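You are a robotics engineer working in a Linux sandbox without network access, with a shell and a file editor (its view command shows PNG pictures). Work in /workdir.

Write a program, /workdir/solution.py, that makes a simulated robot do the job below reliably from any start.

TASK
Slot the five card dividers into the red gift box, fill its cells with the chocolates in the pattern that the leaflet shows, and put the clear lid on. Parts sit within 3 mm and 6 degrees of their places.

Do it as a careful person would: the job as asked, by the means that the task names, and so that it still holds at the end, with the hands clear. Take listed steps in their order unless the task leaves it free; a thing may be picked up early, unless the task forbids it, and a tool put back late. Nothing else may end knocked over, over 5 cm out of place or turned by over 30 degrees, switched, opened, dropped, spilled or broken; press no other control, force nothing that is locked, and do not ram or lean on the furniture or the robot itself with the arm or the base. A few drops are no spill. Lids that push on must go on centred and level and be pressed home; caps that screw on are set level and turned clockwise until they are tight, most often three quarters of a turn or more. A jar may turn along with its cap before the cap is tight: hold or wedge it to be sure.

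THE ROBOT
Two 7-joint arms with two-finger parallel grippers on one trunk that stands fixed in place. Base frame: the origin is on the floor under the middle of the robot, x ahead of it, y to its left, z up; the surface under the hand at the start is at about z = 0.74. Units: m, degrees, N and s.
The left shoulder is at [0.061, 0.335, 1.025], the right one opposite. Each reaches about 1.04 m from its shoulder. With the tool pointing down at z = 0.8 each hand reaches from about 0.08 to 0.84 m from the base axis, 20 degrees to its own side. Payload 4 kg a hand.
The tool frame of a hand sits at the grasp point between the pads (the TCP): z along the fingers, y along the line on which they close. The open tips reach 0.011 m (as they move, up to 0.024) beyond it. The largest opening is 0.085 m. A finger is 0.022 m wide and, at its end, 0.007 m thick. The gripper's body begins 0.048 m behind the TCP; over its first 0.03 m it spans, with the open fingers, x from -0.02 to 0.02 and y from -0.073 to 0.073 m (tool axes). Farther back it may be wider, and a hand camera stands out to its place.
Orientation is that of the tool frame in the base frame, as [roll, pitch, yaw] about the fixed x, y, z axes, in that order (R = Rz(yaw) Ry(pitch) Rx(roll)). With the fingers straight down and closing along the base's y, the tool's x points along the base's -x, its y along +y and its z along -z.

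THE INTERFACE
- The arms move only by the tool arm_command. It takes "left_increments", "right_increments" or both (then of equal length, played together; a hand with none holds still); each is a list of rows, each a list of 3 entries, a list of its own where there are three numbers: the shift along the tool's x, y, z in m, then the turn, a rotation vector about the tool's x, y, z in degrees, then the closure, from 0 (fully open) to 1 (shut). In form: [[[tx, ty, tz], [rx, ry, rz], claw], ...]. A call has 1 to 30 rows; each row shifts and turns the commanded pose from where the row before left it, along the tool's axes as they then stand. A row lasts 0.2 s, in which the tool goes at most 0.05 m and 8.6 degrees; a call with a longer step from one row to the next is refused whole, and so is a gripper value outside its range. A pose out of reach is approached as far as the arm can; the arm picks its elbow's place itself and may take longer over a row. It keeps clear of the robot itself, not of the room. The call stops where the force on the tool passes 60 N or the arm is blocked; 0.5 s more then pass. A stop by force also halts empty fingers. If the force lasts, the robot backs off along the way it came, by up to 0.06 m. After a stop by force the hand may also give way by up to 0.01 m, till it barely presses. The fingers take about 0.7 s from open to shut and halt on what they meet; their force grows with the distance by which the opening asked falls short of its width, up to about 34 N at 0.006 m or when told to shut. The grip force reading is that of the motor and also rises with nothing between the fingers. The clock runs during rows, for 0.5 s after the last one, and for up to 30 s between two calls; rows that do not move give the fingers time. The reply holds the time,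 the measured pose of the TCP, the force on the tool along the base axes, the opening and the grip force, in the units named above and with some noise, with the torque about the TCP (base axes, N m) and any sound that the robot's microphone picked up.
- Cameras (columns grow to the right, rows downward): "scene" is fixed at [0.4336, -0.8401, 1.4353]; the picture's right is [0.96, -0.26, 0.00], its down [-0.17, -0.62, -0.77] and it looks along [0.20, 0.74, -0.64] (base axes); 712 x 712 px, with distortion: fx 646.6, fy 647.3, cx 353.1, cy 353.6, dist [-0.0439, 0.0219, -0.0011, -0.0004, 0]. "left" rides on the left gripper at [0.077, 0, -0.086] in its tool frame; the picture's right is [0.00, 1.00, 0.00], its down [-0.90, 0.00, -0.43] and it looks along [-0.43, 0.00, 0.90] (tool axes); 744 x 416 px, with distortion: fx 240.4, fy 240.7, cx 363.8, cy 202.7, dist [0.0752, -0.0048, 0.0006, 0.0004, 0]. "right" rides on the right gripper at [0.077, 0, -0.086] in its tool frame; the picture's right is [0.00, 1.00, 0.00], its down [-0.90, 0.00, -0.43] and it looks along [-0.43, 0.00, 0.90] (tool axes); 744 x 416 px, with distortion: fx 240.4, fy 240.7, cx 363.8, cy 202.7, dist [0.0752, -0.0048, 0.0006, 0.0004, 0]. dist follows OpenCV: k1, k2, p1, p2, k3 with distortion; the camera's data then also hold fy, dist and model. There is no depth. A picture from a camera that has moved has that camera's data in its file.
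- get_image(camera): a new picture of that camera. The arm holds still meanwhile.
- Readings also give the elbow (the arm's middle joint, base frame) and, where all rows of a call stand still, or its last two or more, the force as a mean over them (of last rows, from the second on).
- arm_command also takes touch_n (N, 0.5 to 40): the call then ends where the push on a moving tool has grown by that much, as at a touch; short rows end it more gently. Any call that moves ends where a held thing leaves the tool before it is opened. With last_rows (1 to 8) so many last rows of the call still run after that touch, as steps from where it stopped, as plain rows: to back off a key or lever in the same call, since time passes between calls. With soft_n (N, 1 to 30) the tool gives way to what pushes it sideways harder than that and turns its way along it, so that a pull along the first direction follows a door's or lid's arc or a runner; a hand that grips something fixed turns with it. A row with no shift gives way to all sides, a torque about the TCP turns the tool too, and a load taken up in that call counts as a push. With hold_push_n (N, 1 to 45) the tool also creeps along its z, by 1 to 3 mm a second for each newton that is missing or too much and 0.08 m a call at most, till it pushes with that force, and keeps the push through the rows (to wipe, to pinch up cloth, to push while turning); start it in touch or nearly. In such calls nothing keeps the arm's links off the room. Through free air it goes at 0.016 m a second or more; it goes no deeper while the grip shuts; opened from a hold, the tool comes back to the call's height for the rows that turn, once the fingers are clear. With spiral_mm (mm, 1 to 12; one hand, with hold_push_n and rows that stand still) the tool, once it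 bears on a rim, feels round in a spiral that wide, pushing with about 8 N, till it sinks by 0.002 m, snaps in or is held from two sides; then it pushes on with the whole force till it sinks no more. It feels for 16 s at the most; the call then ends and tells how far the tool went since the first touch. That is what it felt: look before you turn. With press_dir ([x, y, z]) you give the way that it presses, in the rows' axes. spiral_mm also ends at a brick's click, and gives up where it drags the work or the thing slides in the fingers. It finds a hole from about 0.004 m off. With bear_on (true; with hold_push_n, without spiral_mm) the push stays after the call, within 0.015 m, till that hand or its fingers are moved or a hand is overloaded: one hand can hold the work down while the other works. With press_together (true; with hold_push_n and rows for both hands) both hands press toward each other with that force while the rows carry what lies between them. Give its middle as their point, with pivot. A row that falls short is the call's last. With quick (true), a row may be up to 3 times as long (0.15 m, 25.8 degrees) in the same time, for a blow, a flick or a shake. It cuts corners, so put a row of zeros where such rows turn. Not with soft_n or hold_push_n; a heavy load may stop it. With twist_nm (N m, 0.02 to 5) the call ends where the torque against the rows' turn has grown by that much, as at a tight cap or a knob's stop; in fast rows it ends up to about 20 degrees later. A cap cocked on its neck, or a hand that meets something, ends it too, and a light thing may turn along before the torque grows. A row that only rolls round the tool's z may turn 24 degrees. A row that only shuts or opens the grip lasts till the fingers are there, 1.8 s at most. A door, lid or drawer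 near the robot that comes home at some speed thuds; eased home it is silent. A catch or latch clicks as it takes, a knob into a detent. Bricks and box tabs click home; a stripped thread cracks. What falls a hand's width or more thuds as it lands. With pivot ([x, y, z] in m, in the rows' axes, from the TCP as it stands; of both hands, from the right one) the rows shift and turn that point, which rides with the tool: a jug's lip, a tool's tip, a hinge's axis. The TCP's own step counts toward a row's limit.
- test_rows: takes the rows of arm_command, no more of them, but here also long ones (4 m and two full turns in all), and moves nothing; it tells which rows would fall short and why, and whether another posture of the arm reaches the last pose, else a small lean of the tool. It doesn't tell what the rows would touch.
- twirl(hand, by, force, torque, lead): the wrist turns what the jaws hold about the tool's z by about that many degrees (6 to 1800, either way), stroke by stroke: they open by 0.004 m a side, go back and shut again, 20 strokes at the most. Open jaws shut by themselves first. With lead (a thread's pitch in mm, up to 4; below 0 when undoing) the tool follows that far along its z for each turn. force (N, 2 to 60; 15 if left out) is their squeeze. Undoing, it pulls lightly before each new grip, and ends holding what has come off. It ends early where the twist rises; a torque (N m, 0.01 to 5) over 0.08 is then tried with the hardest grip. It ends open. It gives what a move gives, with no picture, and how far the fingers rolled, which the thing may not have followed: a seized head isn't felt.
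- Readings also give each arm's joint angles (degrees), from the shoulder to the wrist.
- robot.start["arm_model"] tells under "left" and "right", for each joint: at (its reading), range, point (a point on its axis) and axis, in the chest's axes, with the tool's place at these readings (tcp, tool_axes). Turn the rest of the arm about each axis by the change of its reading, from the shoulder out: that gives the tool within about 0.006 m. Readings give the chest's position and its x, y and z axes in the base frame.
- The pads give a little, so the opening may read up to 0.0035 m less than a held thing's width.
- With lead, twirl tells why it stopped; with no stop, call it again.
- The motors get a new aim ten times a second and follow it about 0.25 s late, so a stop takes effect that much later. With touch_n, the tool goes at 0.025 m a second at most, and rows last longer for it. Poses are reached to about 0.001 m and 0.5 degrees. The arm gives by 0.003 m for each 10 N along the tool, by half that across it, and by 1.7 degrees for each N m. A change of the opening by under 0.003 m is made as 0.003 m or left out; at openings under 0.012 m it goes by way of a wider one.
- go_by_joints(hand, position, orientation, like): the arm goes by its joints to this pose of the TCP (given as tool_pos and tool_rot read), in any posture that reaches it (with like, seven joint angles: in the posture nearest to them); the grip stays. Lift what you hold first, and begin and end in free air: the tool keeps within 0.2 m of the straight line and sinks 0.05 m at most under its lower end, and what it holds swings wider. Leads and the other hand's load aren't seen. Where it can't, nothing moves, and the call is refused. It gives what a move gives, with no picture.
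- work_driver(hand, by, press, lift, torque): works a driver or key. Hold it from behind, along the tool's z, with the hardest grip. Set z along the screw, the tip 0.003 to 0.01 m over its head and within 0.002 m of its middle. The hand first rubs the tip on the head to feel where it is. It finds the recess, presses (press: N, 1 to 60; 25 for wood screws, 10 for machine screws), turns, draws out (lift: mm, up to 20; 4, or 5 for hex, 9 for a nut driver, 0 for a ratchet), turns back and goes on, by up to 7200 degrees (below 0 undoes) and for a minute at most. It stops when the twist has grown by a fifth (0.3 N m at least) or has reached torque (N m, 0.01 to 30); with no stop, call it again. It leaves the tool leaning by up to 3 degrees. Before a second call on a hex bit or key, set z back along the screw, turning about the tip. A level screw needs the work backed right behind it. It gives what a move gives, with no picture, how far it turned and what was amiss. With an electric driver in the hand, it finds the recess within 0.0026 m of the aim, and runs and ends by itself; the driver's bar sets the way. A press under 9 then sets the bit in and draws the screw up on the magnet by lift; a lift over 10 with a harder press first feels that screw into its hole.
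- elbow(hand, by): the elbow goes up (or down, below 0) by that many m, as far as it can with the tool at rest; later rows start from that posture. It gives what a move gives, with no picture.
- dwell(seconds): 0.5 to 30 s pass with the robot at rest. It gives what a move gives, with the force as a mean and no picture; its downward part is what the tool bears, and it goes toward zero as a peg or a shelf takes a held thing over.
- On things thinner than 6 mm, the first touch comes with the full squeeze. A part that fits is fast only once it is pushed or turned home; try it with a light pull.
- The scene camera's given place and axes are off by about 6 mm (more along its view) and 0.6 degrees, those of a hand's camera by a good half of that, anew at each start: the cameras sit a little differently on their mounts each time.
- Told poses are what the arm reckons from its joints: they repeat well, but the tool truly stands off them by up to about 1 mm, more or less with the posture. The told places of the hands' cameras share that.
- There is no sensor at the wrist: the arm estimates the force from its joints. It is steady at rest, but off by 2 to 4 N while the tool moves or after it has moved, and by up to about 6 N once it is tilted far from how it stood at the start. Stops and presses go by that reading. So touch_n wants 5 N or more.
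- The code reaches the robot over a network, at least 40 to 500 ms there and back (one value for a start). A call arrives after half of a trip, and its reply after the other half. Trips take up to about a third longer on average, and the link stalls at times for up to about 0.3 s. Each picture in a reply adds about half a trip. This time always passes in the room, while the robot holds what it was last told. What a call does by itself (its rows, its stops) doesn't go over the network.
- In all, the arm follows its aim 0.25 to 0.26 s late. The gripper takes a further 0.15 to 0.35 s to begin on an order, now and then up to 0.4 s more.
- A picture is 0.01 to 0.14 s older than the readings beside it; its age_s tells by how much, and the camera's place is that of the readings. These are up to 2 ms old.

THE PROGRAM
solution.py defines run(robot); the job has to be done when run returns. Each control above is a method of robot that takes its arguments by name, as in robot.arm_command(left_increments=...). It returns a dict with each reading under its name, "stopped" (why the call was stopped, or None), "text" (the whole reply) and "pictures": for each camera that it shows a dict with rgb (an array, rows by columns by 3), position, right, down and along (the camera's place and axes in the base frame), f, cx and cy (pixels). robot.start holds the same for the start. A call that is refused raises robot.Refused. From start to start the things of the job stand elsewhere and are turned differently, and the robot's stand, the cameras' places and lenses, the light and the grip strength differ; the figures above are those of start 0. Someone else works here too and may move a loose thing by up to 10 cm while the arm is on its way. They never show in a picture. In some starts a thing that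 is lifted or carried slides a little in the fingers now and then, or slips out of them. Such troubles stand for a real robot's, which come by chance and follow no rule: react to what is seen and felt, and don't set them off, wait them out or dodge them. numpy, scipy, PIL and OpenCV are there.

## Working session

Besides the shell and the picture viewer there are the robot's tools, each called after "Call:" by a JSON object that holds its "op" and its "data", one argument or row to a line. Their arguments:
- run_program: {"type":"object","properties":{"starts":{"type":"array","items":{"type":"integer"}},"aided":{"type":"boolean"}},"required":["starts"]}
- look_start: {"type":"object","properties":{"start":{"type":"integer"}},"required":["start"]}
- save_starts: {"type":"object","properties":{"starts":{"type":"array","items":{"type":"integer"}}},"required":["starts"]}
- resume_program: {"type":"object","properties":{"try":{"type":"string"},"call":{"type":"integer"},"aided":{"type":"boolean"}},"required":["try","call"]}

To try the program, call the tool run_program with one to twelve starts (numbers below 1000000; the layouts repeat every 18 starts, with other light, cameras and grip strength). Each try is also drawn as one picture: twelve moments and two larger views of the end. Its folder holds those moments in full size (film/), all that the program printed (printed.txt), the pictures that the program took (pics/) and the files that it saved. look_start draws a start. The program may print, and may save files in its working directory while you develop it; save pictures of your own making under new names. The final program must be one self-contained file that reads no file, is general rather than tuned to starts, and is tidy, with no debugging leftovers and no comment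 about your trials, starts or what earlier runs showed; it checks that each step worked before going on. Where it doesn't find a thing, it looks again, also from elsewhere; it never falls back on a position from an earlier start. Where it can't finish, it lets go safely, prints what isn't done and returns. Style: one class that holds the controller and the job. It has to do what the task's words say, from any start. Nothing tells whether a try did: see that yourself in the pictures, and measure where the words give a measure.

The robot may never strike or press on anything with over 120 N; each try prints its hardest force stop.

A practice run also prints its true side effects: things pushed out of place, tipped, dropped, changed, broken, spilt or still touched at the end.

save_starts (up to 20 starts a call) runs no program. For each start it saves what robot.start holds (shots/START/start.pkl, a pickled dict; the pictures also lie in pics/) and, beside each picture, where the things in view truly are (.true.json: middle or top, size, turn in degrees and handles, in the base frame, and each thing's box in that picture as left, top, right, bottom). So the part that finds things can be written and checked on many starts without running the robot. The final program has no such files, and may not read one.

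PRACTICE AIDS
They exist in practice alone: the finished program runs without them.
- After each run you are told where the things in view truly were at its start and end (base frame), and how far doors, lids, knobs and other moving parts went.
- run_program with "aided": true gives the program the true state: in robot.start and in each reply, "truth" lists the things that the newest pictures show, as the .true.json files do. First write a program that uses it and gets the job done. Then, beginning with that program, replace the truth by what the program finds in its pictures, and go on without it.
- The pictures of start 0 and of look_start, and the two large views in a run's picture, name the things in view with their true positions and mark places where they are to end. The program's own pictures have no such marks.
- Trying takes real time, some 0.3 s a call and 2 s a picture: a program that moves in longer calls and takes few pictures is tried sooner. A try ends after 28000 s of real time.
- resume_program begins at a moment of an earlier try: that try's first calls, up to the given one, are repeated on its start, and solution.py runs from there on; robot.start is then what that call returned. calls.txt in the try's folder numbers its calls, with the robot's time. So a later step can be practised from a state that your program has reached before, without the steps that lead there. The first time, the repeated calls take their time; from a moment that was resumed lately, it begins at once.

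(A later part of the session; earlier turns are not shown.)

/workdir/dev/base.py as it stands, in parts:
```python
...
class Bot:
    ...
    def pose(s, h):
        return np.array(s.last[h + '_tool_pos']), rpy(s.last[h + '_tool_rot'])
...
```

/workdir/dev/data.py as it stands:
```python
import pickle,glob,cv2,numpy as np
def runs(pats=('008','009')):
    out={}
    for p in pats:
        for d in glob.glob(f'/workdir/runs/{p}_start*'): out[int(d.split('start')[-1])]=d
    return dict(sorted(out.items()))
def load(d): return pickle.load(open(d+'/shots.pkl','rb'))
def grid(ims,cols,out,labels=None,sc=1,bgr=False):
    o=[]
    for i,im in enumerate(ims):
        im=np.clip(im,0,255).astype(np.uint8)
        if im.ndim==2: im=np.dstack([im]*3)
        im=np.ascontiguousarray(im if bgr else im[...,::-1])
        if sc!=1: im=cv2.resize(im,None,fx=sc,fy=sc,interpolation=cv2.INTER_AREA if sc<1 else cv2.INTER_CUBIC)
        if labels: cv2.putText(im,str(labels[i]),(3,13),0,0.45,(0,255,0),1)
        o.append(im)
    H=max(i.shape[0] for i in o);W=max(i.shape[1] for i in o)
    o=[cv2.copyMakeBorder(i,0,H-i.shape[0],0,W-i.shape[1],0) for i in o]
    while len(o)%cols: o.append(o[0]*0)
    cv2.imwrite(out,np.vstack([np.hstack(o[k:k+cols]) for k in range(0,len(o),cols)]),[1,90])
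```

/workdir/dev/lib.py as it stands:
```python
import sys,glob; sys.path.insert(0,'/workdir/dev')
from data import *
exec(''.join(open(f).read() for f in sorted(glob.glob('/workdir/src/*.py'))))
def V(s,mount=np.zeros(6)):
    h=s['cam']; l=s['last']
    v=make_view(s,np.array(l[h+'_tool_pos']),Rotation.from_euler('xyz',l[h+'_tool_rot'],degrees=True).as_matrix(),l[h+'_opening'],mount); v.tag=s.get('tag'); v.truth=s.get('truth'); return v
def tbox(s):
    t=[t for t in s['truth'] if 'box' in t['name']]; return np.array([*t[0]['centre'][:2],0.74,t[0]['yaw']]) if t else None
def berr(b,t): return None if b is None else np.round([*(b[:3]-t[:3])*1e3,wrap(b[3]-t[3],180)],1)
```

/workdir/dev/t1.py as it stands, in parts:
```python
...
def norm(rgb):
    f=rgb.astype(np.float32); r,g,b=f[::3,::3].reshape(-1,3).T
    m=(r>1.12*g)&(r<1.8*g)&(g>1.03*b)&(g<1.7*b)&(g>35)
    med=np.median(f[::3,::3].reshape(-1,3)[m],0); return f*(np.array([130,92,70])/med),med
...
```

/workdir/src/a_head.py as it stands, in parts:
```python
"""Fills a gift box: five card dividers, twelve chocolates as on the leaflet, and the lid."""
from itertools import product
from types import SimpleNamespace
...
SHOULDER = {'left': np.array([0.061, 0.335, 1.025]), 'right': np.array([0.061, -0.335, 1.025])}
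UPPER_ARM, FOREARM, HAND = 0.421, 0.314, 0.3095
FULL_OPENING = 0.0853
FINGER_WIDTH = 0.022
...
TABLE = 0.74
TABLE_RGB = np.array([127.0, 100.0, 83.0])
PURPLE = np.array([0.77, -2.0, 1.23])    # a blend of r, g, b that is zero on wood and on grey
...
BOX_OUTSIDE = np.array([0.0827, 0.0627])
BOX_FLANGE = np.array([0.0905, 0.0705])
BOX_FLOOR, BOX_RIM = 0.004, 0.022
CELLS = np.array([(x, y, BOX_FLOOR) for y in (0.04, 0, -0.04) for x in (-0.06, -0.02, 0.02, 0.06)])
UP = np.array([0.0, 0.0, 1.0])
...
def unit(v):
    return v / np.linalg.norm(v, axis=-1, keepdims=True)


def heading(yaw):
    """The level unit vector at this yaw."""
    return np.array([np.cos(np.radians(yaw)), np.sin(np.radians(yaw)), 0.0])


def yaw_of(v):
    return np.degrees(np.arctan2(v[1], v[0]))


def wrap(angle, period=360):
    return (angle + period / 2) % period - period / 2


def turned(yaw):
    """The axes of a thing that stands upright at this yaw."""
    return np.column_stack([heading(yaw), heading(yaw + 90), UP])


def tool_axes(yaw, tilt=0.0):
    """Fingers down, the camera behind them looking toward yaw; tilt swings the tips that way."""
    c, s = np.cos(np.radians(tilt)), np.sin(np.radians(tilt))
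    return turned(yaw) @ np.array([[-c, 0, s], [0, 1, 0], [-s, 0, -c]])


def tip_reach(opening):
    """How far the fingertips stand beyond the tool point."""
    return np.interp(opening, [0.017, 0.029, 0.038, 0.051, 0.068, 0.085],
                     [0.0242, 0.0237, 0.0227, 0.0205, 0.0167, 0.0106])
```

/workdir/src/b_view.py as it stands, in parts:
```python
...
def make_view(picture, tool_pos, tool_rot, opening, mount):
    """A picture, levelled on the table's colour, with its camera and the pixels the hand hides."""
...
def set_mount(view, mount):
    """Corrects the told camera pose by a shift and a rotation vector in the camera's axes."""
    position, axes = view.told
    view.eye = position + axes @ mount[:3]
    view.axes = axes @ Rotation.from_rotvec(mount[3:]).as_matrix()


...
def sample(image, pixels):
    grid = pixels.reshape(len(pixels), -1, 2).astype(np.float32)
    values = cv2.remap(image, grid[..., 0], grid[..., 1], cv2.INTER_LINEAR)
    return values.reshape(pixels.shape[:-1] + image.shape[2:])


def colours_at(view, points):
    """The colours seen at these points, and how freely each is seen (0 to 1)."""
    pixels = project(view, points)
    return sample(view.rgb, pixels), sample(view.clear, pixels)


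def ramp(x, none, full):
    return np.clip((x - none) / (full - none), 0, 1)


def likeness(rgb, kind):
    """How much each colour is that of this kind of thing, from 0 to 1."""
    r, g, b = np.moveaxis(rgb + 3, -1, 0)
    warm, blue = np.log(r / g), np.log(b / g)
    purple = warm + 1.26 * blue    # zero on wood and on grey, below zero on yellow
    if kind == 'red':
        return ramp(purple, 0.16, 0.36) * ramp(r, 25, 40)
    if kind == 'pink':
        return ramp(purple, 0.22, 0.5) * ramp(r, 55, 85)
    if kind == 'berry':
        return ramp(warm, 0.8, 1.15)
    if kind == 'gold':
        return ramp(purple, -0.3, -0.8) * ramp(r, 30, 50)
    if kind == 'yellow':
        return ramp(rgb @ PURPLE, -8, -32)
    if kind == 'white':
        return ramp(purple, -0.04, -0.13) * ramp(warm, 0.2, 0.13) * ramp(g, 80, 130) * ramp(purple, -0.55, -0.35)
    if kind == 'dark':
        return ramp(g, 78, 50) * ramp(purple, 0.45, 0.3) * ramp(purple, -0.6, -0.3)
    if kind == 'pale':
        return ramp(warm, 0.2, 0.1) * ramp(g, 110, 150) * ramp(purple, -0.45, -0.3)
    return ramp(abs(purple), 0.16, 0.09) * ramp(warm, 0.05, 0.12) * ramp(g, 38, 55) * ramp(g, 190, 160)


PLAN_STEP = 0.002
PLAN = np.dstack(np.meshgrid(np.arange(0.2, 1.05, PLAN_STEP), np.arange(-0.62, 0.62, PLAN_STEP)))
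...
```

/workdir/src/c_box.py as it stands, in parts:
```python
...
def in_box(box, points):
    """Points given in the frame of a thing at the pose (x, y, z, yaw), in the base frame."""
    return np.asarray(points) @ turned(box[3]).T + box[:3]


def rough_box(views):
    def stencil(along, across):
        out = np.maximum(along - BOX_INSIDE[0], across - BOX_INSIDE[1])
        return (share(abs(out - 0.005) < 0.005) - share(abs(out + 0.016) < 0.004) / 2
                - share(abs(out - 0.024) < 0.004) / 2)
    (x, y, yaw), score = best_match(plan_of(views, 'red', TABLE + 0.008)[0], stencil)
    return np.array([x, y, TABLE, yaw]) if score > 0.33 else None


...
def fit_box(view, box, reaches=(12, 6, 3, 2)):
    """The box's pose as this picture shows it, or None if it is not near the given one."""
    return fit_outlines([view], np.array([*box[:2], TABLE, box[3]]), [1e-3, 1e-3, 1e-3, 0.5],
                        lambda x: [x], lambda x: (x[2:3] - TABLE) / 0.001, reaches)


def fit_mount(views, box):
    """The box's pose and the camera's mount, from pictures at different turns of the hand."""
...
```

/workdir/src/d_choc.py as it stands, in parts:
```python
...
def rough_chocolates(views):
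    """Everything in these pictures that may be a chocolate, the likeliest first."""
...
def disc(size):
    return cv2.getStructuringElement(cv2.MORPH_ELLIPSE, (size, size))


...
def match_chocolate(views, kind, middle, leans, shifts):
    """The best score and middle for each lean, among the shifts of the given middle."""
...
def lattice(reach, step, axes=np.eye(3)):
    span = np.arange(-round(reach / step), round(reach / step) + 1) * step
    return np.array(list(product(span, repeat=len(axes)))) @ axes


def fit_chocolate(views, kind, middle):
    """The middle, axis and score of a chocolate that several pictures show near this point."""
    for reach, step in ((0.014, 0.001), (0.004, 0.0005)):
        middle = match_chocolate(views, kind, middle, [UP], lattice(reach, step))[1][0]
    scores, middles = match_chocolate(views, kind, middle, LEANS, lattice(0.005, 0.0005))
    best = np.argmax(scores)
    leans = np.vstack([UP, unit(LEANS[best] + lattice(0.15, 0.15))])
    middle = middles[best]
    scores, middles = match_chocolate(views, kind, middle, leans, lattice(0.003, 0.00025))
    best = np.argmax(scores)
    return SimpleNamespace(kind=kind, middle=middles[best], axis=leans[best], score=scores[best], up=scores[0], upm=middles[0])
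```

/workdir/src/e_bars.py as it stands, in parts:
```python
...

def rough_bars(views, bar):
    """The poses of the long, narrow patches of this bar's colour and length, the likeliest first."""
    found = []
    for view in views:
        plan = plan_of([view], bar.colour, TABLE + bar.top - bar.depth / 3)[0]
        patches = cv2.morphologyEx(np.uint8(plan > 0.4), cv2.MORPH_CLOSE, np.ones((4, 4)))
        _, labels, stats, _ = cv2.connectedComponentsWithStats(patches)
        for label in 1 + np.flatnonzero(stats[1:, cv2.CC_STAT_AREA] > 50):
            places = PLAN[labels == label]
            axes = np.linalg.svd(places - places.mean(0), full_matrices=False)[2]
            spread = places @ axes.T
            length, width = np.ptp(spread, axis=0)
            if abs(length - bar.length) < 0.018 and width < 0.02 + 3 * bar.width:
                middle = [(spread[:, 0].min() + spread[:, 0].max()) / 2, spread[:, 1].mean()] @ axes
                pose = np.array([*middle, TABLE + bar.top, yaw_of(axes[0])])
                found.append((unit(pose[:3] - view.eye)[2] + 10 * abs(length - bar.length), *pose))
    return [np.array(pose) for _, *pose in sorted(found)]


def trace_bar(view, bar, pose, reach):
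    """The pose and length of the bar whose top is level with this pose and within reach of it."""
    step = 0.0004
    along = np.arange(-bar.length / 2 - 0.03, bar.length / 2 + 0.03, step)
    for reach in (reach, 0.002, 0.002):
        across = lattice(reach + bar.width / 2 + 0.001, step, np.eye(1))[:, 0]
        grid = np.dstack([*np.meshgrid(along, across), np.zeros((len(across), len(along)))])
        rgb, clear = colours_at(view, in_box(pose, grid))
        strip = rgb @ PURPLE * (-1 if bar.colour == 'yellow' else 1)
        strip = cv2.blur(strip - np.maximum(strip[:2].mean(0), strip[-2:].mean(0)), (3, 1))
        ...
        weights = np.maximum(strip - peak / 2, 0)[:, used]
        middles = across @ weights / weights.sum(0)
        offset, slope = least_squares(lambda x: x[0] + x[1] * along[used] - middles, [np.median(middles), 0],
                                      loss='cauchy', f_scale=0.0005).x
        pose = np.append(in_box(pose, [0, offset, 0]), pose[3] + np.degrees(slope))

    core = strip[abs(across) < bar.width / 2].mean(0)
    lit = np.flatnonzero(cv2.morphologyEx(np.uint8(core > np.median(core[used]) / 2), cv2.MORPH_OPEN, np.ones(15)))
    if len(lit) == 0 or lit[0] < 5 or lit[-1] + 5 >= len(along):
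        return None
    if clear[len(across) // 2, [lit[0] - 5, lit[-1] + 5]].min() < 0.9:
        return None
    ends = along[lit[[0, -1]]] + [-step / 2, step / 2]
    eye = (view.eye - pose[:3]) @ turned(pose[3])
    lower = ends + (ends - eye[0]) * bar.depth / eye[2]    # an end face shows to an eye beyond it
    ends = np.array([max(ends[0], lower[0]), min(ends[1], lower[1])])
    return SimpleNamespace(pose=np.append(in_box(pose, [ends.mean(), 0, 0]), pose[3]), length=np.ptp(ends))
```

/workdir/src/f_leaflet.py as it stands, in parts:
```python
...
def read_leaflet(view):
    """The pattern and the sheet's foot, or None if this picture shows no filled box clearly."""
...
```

```bash
cd /workdir && cat > src/g_plan.py <<'EOF'
# ---------------------------------------------------------------- what a hand can do
# A hand's pose is (x, y, z, yaw, tilt) of its tool point.

def hand_pose(tips, yaw, tilt, opening):
    """The pose that puts the middle between the fingertips at this point."""
    return np.array([*(tips - tip_reach(opening) * tool_axes(yaw, tilt)[:, 2]), yaw, tilt])


def raised(pose, z):
    return np.array([*pose[:2], max(pose[2], z), *pose[3:]])


def arm_line(hand, pose):
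    """From the shoulder to the wrist."""
    return pose[:3] - HAND * tool_axes(*pose[3:])[:, 2] - SHOULDER[hand]


def reachable(hand, pose):
    """The pose, with its yaw wound the way the wrist gets there; None if the arm cannot take it."""
    line = arm_line(hand, pose)
    span = np.linalg.norm(line)
    roll = wrap(pose[3] - yaw_of(line) - 180)
    if not 0.34 < span < 0.718 or not -150 < -roll * SIDE[hand] < 165 or abs(roll) + abs(pose[4]) > 200:
        return None
    along = (UPPER_ARM ** 2 - FOREARM ** 2 + span ** 2) / (2 * span)
    elbow = unit(line) * along + unit(UP - line * line[2] / span ** 2) * np.sqrt(UPPER_ARM ** 2 - along ** 2)
    if unit(line - elbow) @ tool_axes(*pose[3:])[:, 2] < np.cos(np.radians(100)):
        return None
    return np.array([*pose[:3], yaw_of(line) + 180 * SIDE[hand] + roll, pose[4]])


def within_reach(hand, pose):
    """The pose, drawn toward the shoulder or pushed from it as far as the arm needs."""
    line = arm_line(hand, pose)
    level = np.sqrt(np.clip(line @ line, 0.33 ** 2, 0.73 ** 2) - line[2] ** 2)
    return pose + [*(unit(line[:2]) * level - line[:2]), 0, 0, 0]


def way_rows(hand, start, axes, goal, claw, step):
    """The rows that lead a hand straight to the goal, from a pose at which its axes are these."""
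    for count in range(1, 400):
        poses = [within_reach(hand, pose) for pose in np.linspace(start, goal, count + 1)[1:]]
        places = [start[:3]] + [pose[:3] for pose in poses]
        frames = np.array([axes] + [tool_axes(*pose[3:]) for pose in poses])
        shifts = np.einsum('nij,ni->nj', frames[:-1], np.diff(places, axis=0))
        turns = Rotation.from_matrix(frames[:-1].transpose(0, 2, 1) @ frames[1:]).as_rotvec(degrees=True)
        if (np.linalg.norm(shifts, axis=1).max() < step and np.linalg.norm(turns, axis=1).max() < 8.4
                and abs(goal[3] - start[3]) < 9 * count):
            break
    return [[shift, turn, claw] for shift, turn in zip(shifts.tolist(), turns.tolist())]


def hand_shape(opening):
    """Points on the outside of a hand, in its own frame."""
    tip, gap = tip_reach(opening), opening / 2
    rings = [(0.011, (gap + 0.001, gap + 0.007), tip), (0.011, (gap + 0.011,), tip - 0.02),
             (0.012, (gap + 0.016,), tip - 0.038), (0.02, (0, 0.035, 0.07), -0.048),
             (0.04, (0, 0.04), -0.09), (0.045, (0, 0.04), -0.13), (0.045, (0, 0.04), -0.17)]
    points = [(sx * x, sy * y, z) for x, ys, z in rings for y in ys for sx in (-1, 0, 1) for sy in (-1, 1)]
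    return np.array(points + list(product([0.1], (-0.025, 0, 0.025), (-0.078, -0.11))))


def room_plan(views, z):
    """How far each place at height z is from anything that stands there (below zero inside it)."""
    points = np.dstack([PLAN, np.full(PLAN.shape[:2], z)])
    free = 0
    for view in views:
        rgb, clear = colours_at(view, points)
        free = np.maximum(free, clear * (likeness(rgb, 'wood') + likeness(rgb, 'marble') * (z > TABLE + SLAB + 0.003)))
    free = cv2.medianBlur(np.uint8(free > 0.5), 3)
    return (cv2.distanceTransform(free, cv2.DIST_L2, 3) - cv2.distanceTransform(1 - free, cv2.DIST_L2, 3)) * PLAN_STEP


def room_at(room, points):
    return sample(room, ((points[..., :2] - PLAN[0, 0]) / PLAN_STEP).reshape(-1, 1, 2)).reshape(points.shape[:-1])


def crowding(room, leaflet, pose, shape, margin):
    """How far the low parts of a hand come inside the margin round other things, or any into the leaflet."""
    points = shape @ tool_axes(*pose[3:]).T + pose[:3]
    low = points[points[:, 2] < TABLE + CLUTTER]
    along, behind, height = ((points - leaflet.foot[:3]) @ turned(leaflet.foot[3])).T
    into_sheet = (behind - SHEET_LEAN * height + 0.008)[abs(along) < leaflet.half + 0.04]
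    lack = np.maximum(margin - room_at(room, low), 0) if len(low) else np.zeros(1)
    return (lack.max() + lack.mean()) / 2 + 5 * into_sheet.max(initial=0)
EOF
python - <<'EOF'
s=open('/workdir/src/a_head.py').read()
s=s.replace("UPPER_ARM, FOREARM","SIDE = {'left': 1, 'right': -1}\nUPPER_ARM, FOREARM")
s=s.replace("TABLE_RGB =","SLAB, CLUTTER = 0.012, 0.038    # the marble slab, and the tallest thing that lies about\nTABLE_RGB =")
open('/workdir/src/a_head.py','w').write(s)
s=open('/workdir/src/b_view.py').read()
s=s.replace("    return ramp(abs(purple), 0.16, 0.09)","    if kind == 'marble':\n        return ramp(abs(purple), 0.12, 0.06) * ramp(warm, 0.12, 0.06) * ramp(g, 60, 80)\n    return ramp(abs(purple), 0.16, 0.09)")
open('/workdir/src/b_view.py','w').write(s)
s=open('/workdir/src/d_choc.py').read()
s=s.replace("""    best = np.argmax(scores)
    return SimpleNamespace(kind=kind, middle=middles[best], axis=leans[best], score=scores[best], up=scores[0], upm=middles[0])""","""    best = np.argmax(scores) if scores.max() > scores[0] + 0.075 else 0
    return SimpleNamespace(kind=kind, middle=middles[best], axis=leans[best], score=scores[best])""")
open('/workdir/src/d_choc.py','w').write(s)
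EOF
cd dev && cat > t14.py <<'EOF'
from lib import *
M=pickle.load(open('/workdir/v/mounts.pkl','rb'))
ims=[];lab=[]
for k in (0,4,8,13):
    S=load(runs()[k]); W=[V(S[i],M[k,S[i]['cam']]) for i in (0,1,9,10)]
    r=room_plan(W,TABLE+0.005); im=np.dstack([np.clip(-r*2e4,0,120),np.clip(r*2500,0,255),(r>0)*80.]); im[:,::50]=100; im[10::50]=100
    ims.append(im[::-1]); lab.append(k)
grid(ims,4,'/workdir/v/a.jpg',lab,0.9)
EOF
python t14.py
```

```text
(no output)
```

View /workdir/v/a.jpg

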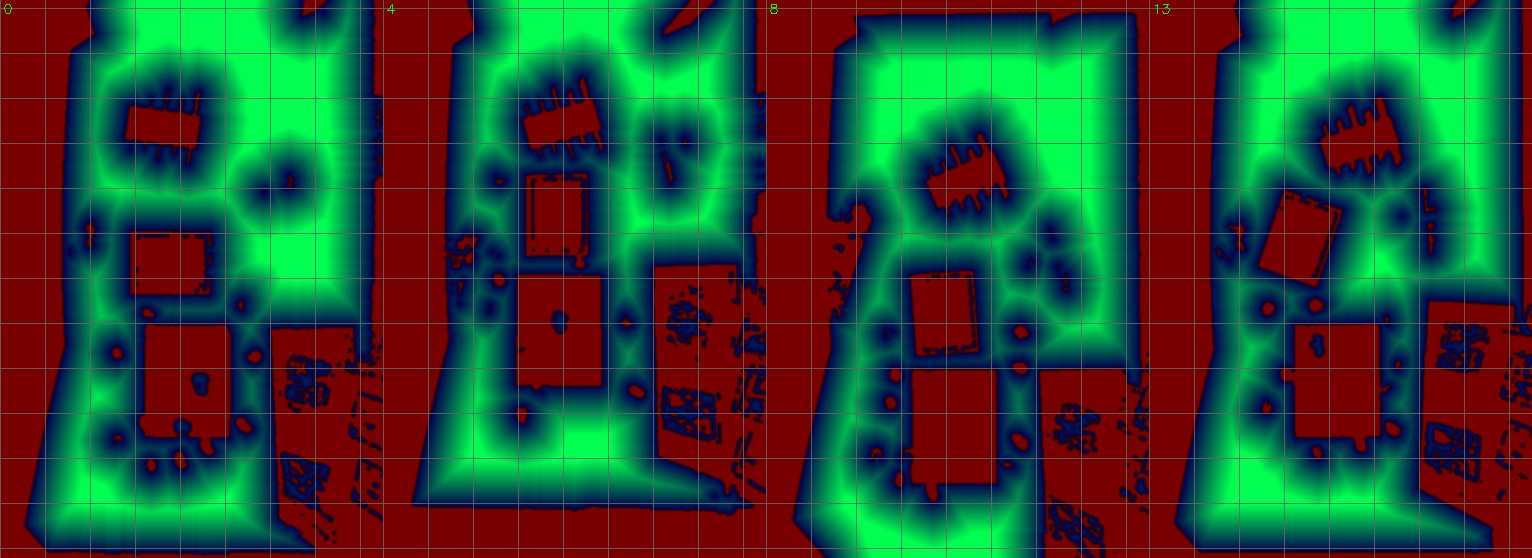

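```bash
cd /workdir && python - <<'EOF'
s=open('src/e_bars.py').read()
a=s.index("    if len(lit) == 0 or lit[0] < 5")
s=s[:a]+'''    if len(lit) == 0:
        return None
    free = np.pad(clear[len(across) // 2], 5)[[lit[0], lit[-1] + 10]] > 0.9
    ends = along[lit[[0, -1]]] + [BLEED, -BLEED]
    eye = (view.eye - pose[:3]) @ turned(pose[3])
    lower = ends + (ends - eye[0]) * bar.depth / eye[2]    # an end face shows to an eye beyond it
    ends = np.array([max(ends[0], lower[0]), min(ends[1], lower[1])])
    weights = free / np.hypot(ends - eye[0], eye[2]) ** 4
    if not free.any():
        return None
    middle = np.average(ends + [bar.length / 2, -bar.length / 2], weights=weights)
    return SimpleNamespace(pose=np.append(in_box(pose, [middle, 0, 0]), pose[3]), whole=free.all(),
                           excess=np.ptp(ends) - bar.length)
'''
s=s.replace('''"""The pose and length of the bar whose''','''"""The pose and excess length of the bar whose''')
a=s.index("LONG ="); b=s.index("def rough_bars")
s=s[:a]+'''# A bar's top and seat are the heights of its top where it lies ready and where it belongs;
# the fingertips go to bite below its top, opened to the first of its jaws.
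CARD = dict(colour='yellow', width=0.002, depth=0.016, top=0.024, seat=0.020, bite=0.007, jaws=(0.014, 0.002))
LONG = SimpleNamespace(name='long divider', length=0.158, **CARD)
SHORT = SimpleNamespace(name='short divider', length=0.118, **CARD)
RIBBON = SimpleNamespace(name='lid', length=0.131, colour='pink', width=0.0105, depth=0.0,
                         top=0.031, seat=0.035, bite=-0.002, jaws=(0.055, 0.032))
SLOTS = [(LONG, (0, y, 0)) for y in (0.02, -0.02)] + [(SHORT, (x, 0, 90)) for x in (0, 0.04, -0.04)]
LID_SIZE = np.array([0.0655, 0.0855])
BLEED = 0.0005


'''+s[b:]
open('src/e_bars.py','w').write(s)
s=open('src/g_plan.py').read()
s=s.replace('''def room_plan(views, z):''','''def room_plan(views, z, lid):''').replace('''    free = cv2.medianBlur(np.uint8(free > 0.5), 3)
''','''        dark = np.maximum(dark, cv2.morphologyEx(np.float32(clear * likeness(rgb, 'dark')), cv2.MORPH_OPEN, disc(5)))
    free = cv2.medianBlur(np.uint8((free > 0.5) & (dark < 0.8)), 3)
    if lid is not None:
        free[beyond(lid, LID_SIZE, points) < 0] = 0
''').replace("    free = 0\n","    free = dark = 0\n")
open('src/g_plan.py','w').write(s)
s=open('src/c_box.py').read()
s=s.replace('''def rough_box(views):''','''def beyond(pose, half_size, points):
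    """How far points lie outside a level rectangle at this pose."""
    return np.max(abs((points[..., :2] - pose[:2]) @ turned(pose[3])[:2, :2]) - half_size, axis=-1)


def rough_box(views):''')
open('src/c_box.py','w').write(s)
s=open('src/f_leaflet.py').read()
s+='''

def behind_sheet(leaflet, point):
    along, behind, _ = (point - leaflet.foot[:3]) @ turned(leaflet.foot[3])
    return behind > 0.008 and abs(along) < leaflet.half + behind / 2
'''
open('src/f_leaflet.py','w').write(s)
EOF
cat > src/h_job.py <<'EOF'
# ---------------------------------------------------------------- the job

HOVER = TABLE + 0.10
PARK = {'left': (0.28, 0.52, 1.02, 200, 0), 'right': (0.28, -0.52, 1.02, -200, 0)}
SURVEY = {'left': [(0.40, 0.15, 1.02, 10, 0), (0.55, 0.08, 1.02, 0, 0), (0.66, 0.28, 1.02, 20, 5)],
          'right': [(0.40, -0.18, 1.02, -10, 0), (0.55, -0.2, 1.02, -15, 0), (0.66, -0.2, 1.0, -15, 10)]}
READING = [(0.70, y, z, -20, 25) for y, z in ((-0.32, 0.95), (-0.45, 0.95), (-0.2, 0.95), (-0.32, 1.0))]
PINCH, WIDE = 0.027, 0.044    # the opening on a chocolate, and on the way down to it
LEAST_SCORE = {'dark': 0.33, 'pink': 0.75, 'white': 0.2, 'gold': 0.65}
TIPS_UNDER_MIDDLE = {'dark': 0.003, 'pink': 0.004, 'white': 0.0045, 'gold': 0.0025}


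class GiftBoxJob:
    """Drives one arm at a time through the job, and looks before and after every step."""

    def __init__(self, robot):
        self.robot = robot
        self.reading = robot.start
        self.hand = 'right'
        self.claw = {hand: 0.0 for hand in SIDE}
        self.mount = {}
        self.surveys = {}
        self.tried = []    # places that have been dealt with since the surveys were made
        self.box = self.leaflet = None

    # ------------------------------------------------------------ moving

    def command(self, rows, **options):
        """Plays the rows on the working hand; tells why they were stopped, if they were."""
        for first in range(0, len(rows), 30):
            self.reading = self.robot.arm_command(**{self.hand + '_increments': rows[first:first + 30]}, **options)
            if self.reading['stopped']:
                break
        return self.reading['stopped']

    def read(self, name):
        return np.array(self.reading[f'{self.hand}_{name}'])

    def axes(self):
        return Rotation.from_euler('xyz', self.read('tool_rot'), degrees=True).as_matrix()

    def pose(self):
        place, axes = self.read('tool_pos'), self.axes()
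        wound = yaw_of(place - SHOULDER[self.hand]) + SIDE[self.hand] * (180 - self.read('joint angles')[6])
        yaw = wound + wrap(yaw_of(axes[:, 1]) - 90 - wound)
        return np.array([*place, yaw, np.degrees(np.arctan2(-axes[2, 0], -axes[2, 2]))])

    def move(self, goal, step=0.045, **options):
        rows = way_rows(self.hand, self.pose(), self.axes(), np.array(goal), self.claw[self.hand], step)
        return self.command(rows, **options)

    def shift(self, by, step=0.045, **options):
        """Moves by this much in the base frame, without turning."""
        count = int(np.linalg.norm(by) / step) + 1
        row = [(np.array(by) @ self.axes() / count).tolist(), [0, 0, 0], self.claw[self.hand]]
        return self.command([row] * count, **options)

    def rise(self, z=HOVER):
        if self.pose()[2] < z - 0.012:
            self.shift(UP * (z - self.pose()[2]), step=0.02)

    def travel(self, goal):
        """Goes to the goal by way of a height at which nothing is in the way."""
        if np.linalg.norm((goal - self.pose())[:2]) > 0.012 or np.abs(goal - self.pose())[3:].max() > 12:
            self.rise()
            self.move(raised(goal, HOVER))
            if goal[2] >= HOVER:
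                return
        self.move(goal)

    def settle(self, goal):
        """Takes up the last bit by which the hand stands off the goal."""
        for _ in range(3):
            miss = abs(goal - self.pose())
            if miss[:2].max() < 0.00055 and miss[3:].max() < 0.35:
                return
            self.move(goal)

    def lower(self, z, force=6):
        """Goes down to z; true if a touch stops the hand first."""
        return bool(self.shift(UP * (z - self.pose()[2]), step=0.004, touch_n=force))

    def jaws(self, opening):
        claw = float(np.clip(1 - opening / FULL_OPENING, 0, 1))
        if claw != self.claw[self.hand]:
            self.claw[self.hand] = claw
            self.command([[[0, 0, 0], [0, 0, 0], claw]])

    def holds(self, width):
        return self.read('opening') > max(width - 0.0055, width / 2)

    def park(self):
        self.travel(np.array(PARK[self.hand], float))

    def use(self, hand):
        """Makes this the working hand, with the other out of its way and its camera calibrated."""
        if hand != self.hand:
            self.park()
            self.hand = hand
        if hand not in self.mount:
            self.calibrate()

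    # ------------------------------------------------------------ looking

    def look(self, pose=None):
        if pose is not None:
            self.travel(np.array(pose, float))
        picture = self.robot.get_image(camera=self.hand)['pictures'][self.hand]
        return make_view(picture, self.read('tool_pos'), self.axes(), self.read('opening'),
                         self.mount.get(self.hand, np.zeros(6)))

    def survey(self, offset=0.0):
        """Takes new pictures of the working hand's side of the table."""
        self.surveys[self.hand] = [self.look(np.add(pose, [offset, offset, 0, 0, 0])) for pose in SURVEY[self.hand]]
        self.tried = [place for place in self.tried if place[1] * SIDE[self.hand] < -0.1]
        return self.surveys[self.hand]

    def overview(self):
        return [view for views in self.surveys.values() for view in views]

    def search(self, spot, side):
        """Yields what spot(views) finds on the open table; surveys anew, from elsewhere, when that runs out."""
        other = 'left' if side == 'right' else 'right'
        for hand, offset in ((None, 0), (side, 0.02), (other, 0.02), (side, -0.05)):
            if hand:
                self.use(hand)
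                self.jaws(FULL_OPENING)
                self.survey(offset)
            for place in spot(self.overview()):
                known = any(np.linalg.norm((place - old)[:2]) < 0.016 for old in self.tried for place in [place[:3]])
                if not (known or beyond(self.box, BOX_OUTSIDE, place) < 0.003
                        or self.leaflet and behind_sheet(self.leaflet, place[:3])):
                    self.tried.append(place[:3])
                    yield place

    def calibrate(self):
        """Finds the box, and from three views of it how the working hand's camera sits on its mount."""
        for offset in (0.0, 0.03, -0.05, 0.0):
            box = rough_box(self.survey(offset))
            box = self.box if box is None else box
            if box is None:
                continue
            bearing = yaw_of(box[:3] - SHOULDER[self.hand])
            yaws = bearing + SIDE[self.hand] * np.array([30, 105, 180])
            views = [self.look([*(box[:3] + 0.03 * heading(yaw) + 0.11 * UP), yaw, 0]) for yaw in yaws]
            box, mount = fit_mount(views, box)
            if box is not None:
                self.mount[self.hand] = mount
                self.keep_box(box)
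                for view in self.surveys[self.hand]:
                    set_mount(view, mount)
                return
        raise RuntimeError('the box was not found')

    def keep_box(self, box):
        if self.box is not None:
            box[3] = self.box[3] + wrap(box[3] - self.box[3], 180)
        self.box = box

    def see_box(self, view):
        """Brings the box's pose up to date; false if it took more than this picture to find it."""
        box = fit_box(view, self.box)
        if box is not None:
            self.keep_box(box)
            return True
        for offset in (None, 0.0, 0.04):
            box = rough_box([view] if offset is None else self.survey(offset))
            if box is not None:
                box = fit_box(self.look(self.view_of(box[:3])), box, (20, 12, 6, 3, 2))
            if box is not None:
                self.keep_box(box)
                return False
        raise RuntimeError('the box was lost from sight')

    def stance(self, point, hand=None):
        """The most upright way to put the fingertips at a point, turning the hand as little as may be."""
        hand = hand or self.hand
        now = self.pose()[3] if hand == self.hand else PARK[hand][3]
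        for tilt in sorted(range(-35, 26, 5), key=abs):
            poses = [reachable(hand, hand_pose(point, now + turn, tilt, PINCH)) for turn in range(0, 360, 15)]
            if poses := [pose for pose in poses if pose is not None]:
                return min(poses, key=lambda pose: abs(pose[3] - now))
        return None

    def view_of(self, point):
        """A pose that has the camera about straight over a point."""
        pose = self.stance(point)
        yaw, tilt = self.pose()[3:] if pose is None else pose[3:]
        camera = tool_axes(yaw, tilt) @ [0.077, 0, -0.086]
        return np.array([*(point - camera * np.clip(1 + tilt / 30, 0, 1))[:2], HOVER, yaw, tilt])

    def read_pattern(self):
        self.use('right')
        self.jaws(FULL_OPENING)
        readings = [read_leaflet(view) for view in self.surveys['right']]
        for pose in READING:
            self.leaflet = read_leaflet(self.look(pose))
            if self.leaflet and any(other and other.pattern == self.leaflet.pattern for other in readings):
                return
            readings.append(self.leaflet)
        raise RuntimeError('the leaflet could not be read')

    # ------------------------------------------------------------ dividers and lid

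    def slot_pose(self, bar, slot):
        x, y, yaw = slot
        return np.append(in_box(self.box, [x, y, bar.seat]), self.box[3] + yaw)

    def bar_grip(self, bar, pose, slot):
        """The hand and pose that can take a bar from where it lies to its slot with the least lean."""
        goal, grips = self.slot_pose(bar, slot), []
        for hand, tilt, turn in product(SIDE, range(-36, 31, 3), range(0, 360, 15 if bar is RIBBON else 180)):
            corner = FINGER_WIDTH / 2 * abs(np.sin(np.radians(tilt)))
            down = UP * (bar.bite - corner * (1 if bar is RIBBON else 0.6))
            pick = reachable(hand, hand_pose(pose[:3] - down, pose[3] + turn, tilt, bar.jaws[1]))
            if pick is None:
                continue
            for flip in (0, 180):
                put = reachable(hand, hand_pose(goal[:3] - down, goal[3] + turn + flip, tilt, bar.jaws[1]))
                if put is not None:
                    cost = abs(tilt) + 8 * (hand != self.hand) + abs(wrap(turn, 90)) / 10 + abs(put[3] - pick[3]) / 100
                    grips.append((cost, hand, pick))
        return min(grips, key=lambda grip: grip[0])[1:] if grips else (None, None)

    def take_bar(self, bar, slot):
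        """Finds a bar and lifts it; gives the hand's pose in the bar's frame."""
        for pose in self.search(lambda views: rough_bars(views, bar), 'left'):
            for reach in (0.012, 0.005, 0.005):
                hand, grip = self.bar_grip(bar, pose, slot)
                if hand is None:
                    break
                self.use(hand)
                self.jaws(0.06)
                seen = trace_bar(self.look(backed(grip, HOVER - grip[2])), bar, pose, reach)
                if not (seen and seen.whole and abs(seen.excess) < 0.008):
                    break
                moved, pose = np.linalg.norm((seen.pose - pose)[:2]), seen.pose
                if moved < 0.004 and self.grip_bar(bar, pose, self.bar_grip(bar, pose, slot)[1]):
                    hold = np.append((self.pose()[:3] - pose[:3]) @ turned(pose[3]), self.pose()[3:] - [pose[3], 0])
                    self.rise()
                    return hold
        raise RuntimeError(f'no {bar.name} was found that could be taken')

    def grip_bar(self, bar, pose, grip):
        self.jaws(bar.jaws[0])
        self.travel(raised(grip, grip[2] + 0.025))
        self.settle(raised(grip, grip[2] + 0.025))
        if self.lower(grip[2]):
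            if self.pose()[2] > grip[2] + 0.003:
                self.rise()
                return False
            self.shift(UP * 0.002)
        self.jaws(0)
        if self.holds(bar.jaws[1]):
            return True
        self.jaws(bar.jaws[0])
        self.rise()
        return False

    def line_up(self, bar, slot, hold, nudge):
        """Brings the held bar just over its slot; gives the hand's height when it is home, or None."""
        for _ in range(7):
            goal = self.slot_pose(bar, slot)
            goal[:3] = in_box(goal, nudge)
            overs = [reachable(self.hand, np.array([*in_box(goal + [0, 0, 0, flip], hold[:3]), goal[3] + flip + hold[3], hold[4]]), 0.012)
                     for flip in (0, 180)]
            overs = [over for over in overs if over is not None]
            if not overs:
                return None
            over = min(overs, key=lambda over: abs(over[3] - self.pose()[3]))
            over[2] += 0.03
            miss = abs(over - self.pose())
            if miss[:3].max() < 0.0025 and miss[3] < 1.5:
                self.settle(over)
                return over[2] - 0.03
            self.travel(over)
            self.settle(over)
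            if not self.holds(bar.jaws[1]):
                return None
            view, hand = self.look(), self.pose()
            frame = np.append(hand[:3] - turned(hand[3] - hold[3]) @ hold[:3], hand[3] - hold[3])
            seen = trace_bar(view, bar, frame, 0.006)
            note('held', bar.name, seen and (seen.pose - frame) * [1e3, 1e3, 1e3, 1], seen and seen.whole, seen and seen.excess * 1e3)
            if seen:
                hold[:3], hold[3] = (hand[:3] - seen.pose[:3]) @ turned(seen.pose[3]), hand[3] - seen.pose[3]
            self.see_box(view)
        return None

    def fit_bar(self, bar, slot):
        """Takes a bar and lowers it into its slot, until it goes home there."""
        hold = self.take_bar(bar, slot)
        for nudge in ((0, 0, 0), (0.0012, 0, 0), (-0.0012, 0, 0), (0, 0.0012, 0), (0, -0.0012, 0)):
            home = self.line_up(bar, slot, hold, nudge)
            if home is None:
                raise RuntimeError(f'the {bar.name} could not be brought over its place')
            self.lower(home - 0.003)
            note('seat', bar.name, (self.pose()[2] - home) * 1e3)
            if self.pose()[2] < home + 0.002:
                self.jaws(bar.jaws[0])
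                self.rise()
                self.jaws(0.06)
                view = self.look(self.view_of(self.slot_pose(bar, slot)[:3]))
                self.see_box(view)
                goal = self.slot_pose(bar, slot)
                seen = trace_bar(view, bar, goal, 0.005)
                note('after', bar.name, seen and np.append((seen.pose - goal)[:3] @ turned(goal[3]) * 1e3, (seen.pose - goal)[3]), seen and seen.whole, seen and seen.excess * 1e3)
                return
            self.rise()
        raise RuntimeError(f'the {bar.name} would not go home')

    # ------------------------------------------------------------ chocolates

    def lid(self):
        poses = [pose for pose in rough_bars(self.overview(), RIBBON)
                 if beyond(self.box, BOX_FLANGE, pose) > 0.03 and not behind_sheet(self.leaflet, pose[:3])]
        return poses[0] if poses else None

    def hand_for(self, *points):
        """The hand that gets to all these points with the least lean."""
        def cost(hand):
            poses = [self.stance(point, hand) for point in points]
            leans = [60 if pose is None else abs(pose[4]) for pose in poses]
            return max(leans) + 40 * (poses[0] is None) + 8 * (hand != self.hand)
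        return min(SIDE, key=cost)

    def examine(self, kind, point):
        """The chocolate at about this point, from two close pictures; None if there is none."""
        pose = self.stance(point)
        if pose is None:
            return None
        self.jaws(FULL_OPENING)
        pose = backed(pose, HOVER - pose[2])
        views = [self.look(pose + [*(side * heading(pose[3] + 90)), 0, 0]) for side in (0.045, -0.045)]
        chocolate = fit_chocolate(views, kind, point)
        chocolate.views = views
        note('examine', kind, point, chocolate.middle * 1e3, chocolate.axis, chocolate.score)
        return chocolate if chocolate.score > LEAST_SCORE[kind] and abs(chocolate.middle[2] - TABLE - 0.02) < 0.02 else None

    def find_chocolate(self, kind, cell, hint):
        def spot(views):
            lid = self.lid()
            return [found.middle for found in rough_chocolates(views) if found.kind == kind
                    and (lid is None or beyond(lid, LID_SIZE, found.middle) > 0)]

        for point in chain([] if hint is None else [hint], self.search(spot, 'right')):
            self.use(self.hand_for(point, cell))
            if chocolate := self.examine(kind, point):
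                return chocolate
        raise RuntimeError(f'no more {kind} chocolates were found')

    def over_cell(self, cell, tilt, held):
        """The pose from which a chocolate, held at this point of the tool, drops into the cell."""
        now, poses = self.pose()[3], []
        for turn in range(0, 360, 15):
            axes = tool_axes(self.box[3] + turn, tilt)
            z = TABLE + BOX_RIM + 0.0012 - tip_reach(PINCH) * axes[2, 2] + FINGER_WIDTH / 2 * abs(axes[2, 0])
            pose = reachable(self.hand, np.array([*(cell - axes @ held)[:2], z, self.box[3] + turn, tilt]))
            if pose is not None:
                poses.append((abs(wrap(turn - 45, 90)) + abs(pose[3] - now) / 12, pose))
        return min(poses, key=lambda found: found[0])[1] if poses else None

    def chocolate_grip(self, chocolate, cell):
        """The pose to take a chocolate in, and the tilt to set it down in if it cannot go straight to its cell."""
        middle, axis, now = chocolate.middle, chocolate.axis, self.pose()[3]
        under = TIPS_UNDER_MIDDLE[chocolate.kind]
        room = room_plan(chocolate.views, middle[2] - under, self.lid())
        upright, grips = axis[2] > np.cos(np.radians(20)), []
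        for tilt in range(-35, 26, 5) if upright else range(-60, 31, 5):
            direct = upright and abs(tilt) <= 20 and self.over_cell(cell, tilt, UP * 0.02) is not None
            for yaw in yaw_of(axis) + np.arange(0, 360, 10):
                axes = tool_axes(yaw, tilt)
                pose = reachable(self.hand, hand_pose(middle + under * axes[:, 2], yaw, tilt, PINCH))
                if pose is None:
                    continue
                put = np.clip(tilt + np.degrees(np.arctan2(axis @ heading(yaw), axis[2])), -62, 30)
                lean = np.degrees(np.arccos(np.clip((tool_axes(yaw, put) @ axes.T @ axis)[2], -1, 1)))
                cost = abs(tilt) / 10 if direct else 2.5 + (abs(tilt) + abs(put)) / 100 + lean / 20
                if lean > 35:
                    cost, put = 7 + abs(tilt) / 30 + 2 * abs(axis @ axes[:, 1]), tilt
                cost += 800 * crowding(room, self.leaflet, pose, hand_shape(WIDE), 0.005) + abs(pose[3] - now) / 300
                grips.append((cost, pose, None if direct else put))
        note('grip', *min(grips, key=lambda grip: grip[0]) if grips else '')
        return min(grips, key=lambda grip: grip[0])[1:] if grips else (None, None)

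    def take_chocolate(self, chocolate, grip):
        """Lifts a chocolate; gives the place of its middle in the tool's frame, or None."""
        self.jaws(WIDE)
        self.travel(raised(grip, grip[2] + 0.03))
        if self.lower(grip[2]):
            note('touch', (self.pose()[2] - grip[2]) * 1e3)
            self.shift(UP * 0.003)
        if self.pose()[2] < grip[2] + 0.011:
            self.jaws(PINCH - 0.009)
        held = (chocolate.middle - self.pose()[:3]) @ self.axes() * [1, 0, 1]
        gripped = self.holds(PINCH) and self.read('opening') < WIDE - 0.006
        note('gripped', self.read('opening') * 1e3, held * 1e3)
        self.look()
        if not gripped:
            self.jaws(WIDE)
        self.rise()
        self.look()
        return held if gripped else None

    def set_down(self, held, tilt, cell):
        """Puts the held chocolate on a free spot from which it is easy to get to its cell."""
        room = room_plan(self.overview(), TABLE + 0.005, self.lid())
        spots = np.dstack([PLAN, np.full(room.shape, TABLE + MIDDLE)])[::12, ::12].reshape(-1, 3)
        spots = spots[(room_at(room, spots) > 0.045) & (beyond(self.box, BOX_FLANGE, spots) > 0.05)]
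        bringer, now, shape = self.hand_for(cell), self.pose(), hand_shape(WIDE)
        spots = spots[abs(np.linalg.norm((spots - SHOULDER[bringer])[:, :2], axis=1) - 0.5) < 0.17]
        for spot in sorted(spots, key=lambda spot: np.linalg.norm(spot - now[:3]) + np.linalg.norm(spot - cell)):
            poses = [reachable(self.hand, np.array([*(spot - tool_axes(yaw, tilt) @ held), yaw, tilt]))
                     for yaw in range(0, 360, 20)]
            poses = [pose for pose in poses if pose is not None and crowding(room, self.leaflet, pose, shape, 0.02) == 0]
            if poses:
                pose = min(poses, key=lambda pose: abs(pose[3] - now[3]))
                note('stage', pose)
                self.travel(raised(pose, pose[2] + 0.025))
                if self.lower(pose[2] - 0.005):
                    self.shift(UP * 0.0015)
                self.jaws(WIDE)
                self.rise()
                return spot
        raise RuntimeError('there is no free spot to set a chocolate down on')

    def drop_in(self, kind, index, held):
        """Lets the held chocolate go just over its cell; false if the hand cannot get it there."""
        for _ in range(4):
            cell = in_box(self.box, CELLS[index])
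            pose = self.over_cell(cell, round(self.pose()[4] / 5) * 5, held)
            if pose is None:
                return False
            self.travel(raised(pose, pose[2] + 0.025))
            if not self.holds(PINCH):
                return False
            if self.see_box(self.look()) and np.linalg.norm(in_box(self.box, CELLS[index]) - cell) < 0.008:
                pose[:2] += (in_box(self.box, CELLS[index]) - cell)[:2]
                self.settle(raised(pose, pose[2] + 0.025))
                if self.lower(pose[2]):
                    note('touch', (self.pose()[2] - pose[2]) * 1e3)
                    self.shift(UP * 0.0025)
                note('release', kind, index, (self.pose() - pose) * [1e3, 1e3, 1e3, 1, 1], pose[4])
                self.jaws(PINCH + 0.006)
                self.rise()
                return True
        return False

    def fill_cell(self, index):
        kind, hint = self.leaflet.pattern[index], None
        for _ in range(8):
            cell = in_box(self.box, CELLS[index])
            chocolate = self.find_chocolate(kind, cell, hint)
            grip, put = self.chocolate_grip(chocolate, cell)
            held = None if grip is None else self.take_chocolate(chocolate, grip)
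            hint = None if grip is None else chocolate.middle
            if held is None:
                continue
            if put is None and self.drop_in(kind, index, held):
                self.jaws(FULL_OPENING)
                view = self.look(self.view_of(cell))
                self.see_box(view)
                cell = in_box(self.box, CELLS[index] + UP * MIDDLE)
                score, middle = match_chocolate([view], kind, cell, [UP], lattice(0.008, 0.00025, np.eye(3)[:2]))
                note('cell', kind, index, score, (middle[0] - cell) @ turned(self.box[3]) * 1e3)
                return
            if self.holds(PINCH):
                hint = self.set_down(held, grip[4] if put is None else put, cell)
        raise RuntimeError(f'a {kind} chocolate could not be put into its cell')

    # ------------------------------------------------------------ the whole

    def work(self):
        self.use('left')
        for bar, slot in SLOTS:
            self.fit_bar(bar, slot)
        self.read_pattern()
        for kind in BODY_ORDER:
            for index in range(len(CELLS)):
                if self.leaflet.pattern[index] == kind:
                    self.fill_cell(index)
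        self.look(self.view_of(self.box[:3]))
        self.fit_bar(RIBBON, (0, 0, 90))
        self.park()


def run(robot):
    GiftBoxJob(robot).work()
EOF
python - <<'EOF'
s=open('/workdir/src/g_plan.py').read()
s=s.replace('''def arm_line(''','''def backed(pose, by):
    """The pose, drawn back along its fingers."""
    return pose - [*(by * tool_axes(*pose[3:])[:, 2]), 0, 0]


def arm_line(''').replace("def reachable(hand, pose):","def reachable(hand, pose, stretch=0.0):").replace("0.34 < span < 0.718 or not -150 < -roll * SIDE[hand] < 165 or abs(roll) + abs(pose[4]) > 200:","0.34 < span < 0.716 + stretch or not -150 < -roll * SIDE[hand] < 165 or abs(roll) + abs(pose[4]) > 200:")
open('/workdir/src/g_plan.py','w').write(s)
s=open('/workdir/src/a_head.py').read()
s=s.replace("import product","import chain, product")
open('/workdir/src/a_head.py','w').write(s)
s=open('/workdir/src/h_job.py').read()
s=s.replace("for kind in BODY_ORDER:","for kind in ('dark', 'pink', 'white', 'gold'):")
open('/workdir/src/h_job.py','w').write(s)
EOF
cat > dev/debug_tail.py <<'EOF'


# ================================================================ development only
import pickle, time, traceback
LOG = []
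class Tap:
    def __init__(s, robot):
        s.r = robot; s.start = robot.start; s.Refused = robot.Refused; s.n = 0; s.last = robot.start
    def slim(s, d): return {k: v for k, v in d.items() if k not in ('pictures', 'text', 'arm_model')}
    def arm_command(s, **kw):
        r = s.r.arm_command(**kw); s.n += 1; s.last = r
        LOG.append(dict(n=s.n, kind='arm', opts={k: v for k, v in kw.items() if 'incr' not in k}, reading=s.slim(r)))
        if r['stopped'] and 'changed by as much' not in r['stopped']: note('STOPPED', r['stopped'][:200])
        for line in r['text'].splitlines():
            if 'sound' in line.lower() or 'heard' in line.lower() or 'short' in line.lower(): note('TEXT', line[:160])
        return r
    def get_image(s, camera):
        r = s.r.get_image(camera=camera); s.n += 1
        import sys
        f = sys._getframe(2)
        LOG.append(dict(n=s.n, kind='pic', cam=camera, tag=f.f_code.co_name, truth=r.get('truth'), last=s.slim(s.last), mount=JOB[0].mount.get(camera), box=None if JOB[0].box is None else JOB[0].box.copy(),
                        **{k: v for k, v in r['pictures'][camera].items() if k != 'rgb'}))
        return r
JOB = []
def note(*a):
    np.set_printoptions(suppress=True, linewidth=200)
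    f = lambda x: (np.round(x, 3 if np.abs(x).min() < 1 and np.abs(x).max() < 1.5 else 1).tolist() if isinstance(x, (np.ndarray, float)) else x)
    line = ' '.join(str(f(x)) for x in a); n = JOB[0].robot.n
    LOG.append(dict(n=n, kind='note', args=a, line=line))
    with open('notes.txt', 'a') as o: o.write('%d %s\n' % (n, line))
def run(robot):
    JOB.append(GiftBoxJob(Tap(robot)))
    try:
        JOB[0].work()
    except Exception as e:
        note('FAILED', traceback.format_exc()); print('FAILED', repr(e))
    finally:
        note('END t=%.0f cpu=%.0f' % (JOB[0].reading['t'], time.process_time()))
        pickle.dump(LOG, open('log.pkl', 'wb'))
EOF
cat > dev/build.py <<'EOF'
import glob,sys,re
src='\n\n\n'.join(open(f).read().strip('\n') for f in sorted(glob.glob('/workdir/src/*.py')))+'\n'
if 'final' in sys.argv:
    src=''.join(l for l in src.splitlines(True) if not l.lstrip().startswith('note(') and '#DEV' not in l)
else: src+=open('/workdir/dev/debug_tail.py').read()
open('/workdir/solution.py','w').write(src); compile(src,'s','exec'); print(len(src.splitlines()),'lines')
EOF
python dev/build.py
```

```text
1212 lines
```

Call:
{"op": "run_program", "data": {
  "starts": [3],
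  "aided": true
}}

```text
start 3: the program ran to its end; ended at 46 s after 32 calls; force stops 0; side effects: none; picture: runs/010_start3/film.png
truly, at the start (base frame, m): red gift box middle [0.625, 0.086, 0.751], turned -91.0 degrees; long card divider middle [0.607, 0.351, 0.756], turned -93.0 degrees; long card divider middle [0.544, 0.354, 0.756], turned -93.0 degrees; short card divider middle [0.48, 0.358, 0.756], turned -93.0 degrees; short card divider middle [0.512, 0.356, 0.756], turned -93.0 degrees; short card divider middle [0.576, 0.352, 0.756], turned -93.0 degrees; dark chocolate middle [0.531, -0.323, 0.752], turned 61.0 degrees; dark chocolate middle [0.549, -0.11, 0.752], turned 143.0 degrees; dark chocolate middle [0.614, 0.209, 0.752], turned 6.0 degrees; dark chocolate middle [0.787, -0.159, 0.752], turned 14.0 degrees; raspberry chocolate middle [0.506, 0.062, 0.751], turned 128.0 degrees; raspberry chocolate middle [0.578, -0.052, 0.763], turned 55.0 degrees; raspberry chocolate middle [0.746, -0.258, 0.763], turned 82.0 degrees; raspberry chocolate middle [0.534, -0.234, 0.751], turned 92.0 degrees; white truffle middle [0.807, -0.041, 0.752], turned -107.0 degrees; white truffle middle [0.713, -0.092, 0.764], turned -85.0 degrees
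truly, at the end (base frame, m): red gift box middle [0.626, 0.086, 0.751], turned -91.0 degrees; long card divider middle [0.607, 0.351, 0.756], turned -93.0 degrees; long card divider middle [0.606, 0.086, 0.752], turned -91.0 degrees; short card divider middle [0.479, 0.358, 0.756], turned -93.0 degrees; short card divider middle [0.511, 0.356, 0.756], turned -93.0 degrees; short card divider middle [0.575, 0.353, 0.756], turned -93.0 degrees; dark chocolate middle [0.531, -0.323, 0.752], turned 61.0 degrees; dark chocolate middle [0.549, -0.11, 0.752], turned 143.0 degrees; dark chocolate middle [0.614, 0.209, 0.752], turned 6.0 degrees; dark chocolate middle [0.787, -0.159, 0.752], turned 14.0 degrees; raspberry chocolate middle [0.506, 0.062, 0.751], turned 128.0 degrees; raspberry chocolate middle [0.578, -0.052, 0.763], turned 55.0 degrees; raspberry chocolate middle [0.746, -0.258, 0.763], turned 82.0 degrees; raspberry chocolate middle [0.534, -0.234, 0.751], turned 92.0 degrees; white truffle middle [0.807, -0.041, 0.752], turned -107.0 degrees; white truffle middle [0.713, -0.092, 0.764], turned -85.0 degrees
FAILED UnboundLocalError("cannot access local variable 'place' where it is not associated with a value")
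```

```bash
cd /workdir && wc -l src/*.py | tail -9; cat runs/010_start3/notes.txt | head -8; sed -i 's/known = any(np.linalg.norm((place - old)\[:2\]) < 0.016 for old in self.tried for place in \[place\[:3\]\])/known = any(np.linalg.norm(place[:2] - old[:2]) < 0.016 for old in self.tried)/' src/h_job.py && python dev/build.py
```

```text
   65 src/a_head.py
  137 src/b_view.py
  109 src/c_box.py
  143 src/d_choc.py
   68 src/e_bars.py
   65 src/f_leaflet.py
   93 src/g_plan.py
  487 src/h_job.py
 1167 total
25 held long divider [0.525, -0.465, 0.0, 0.506] True 2.6
27 seat long divider -0.014
32 after long divider [0.7, 0.202, 0.0, -0.091] False -36.2
32 FAILED Traceback (most recent call last):
  File "solution.py", line 1207, in run
    JOB[0].work()
    ~~~~~~~~~~~^^
  File "solution.py", line 1161, in work
1212 lines
```

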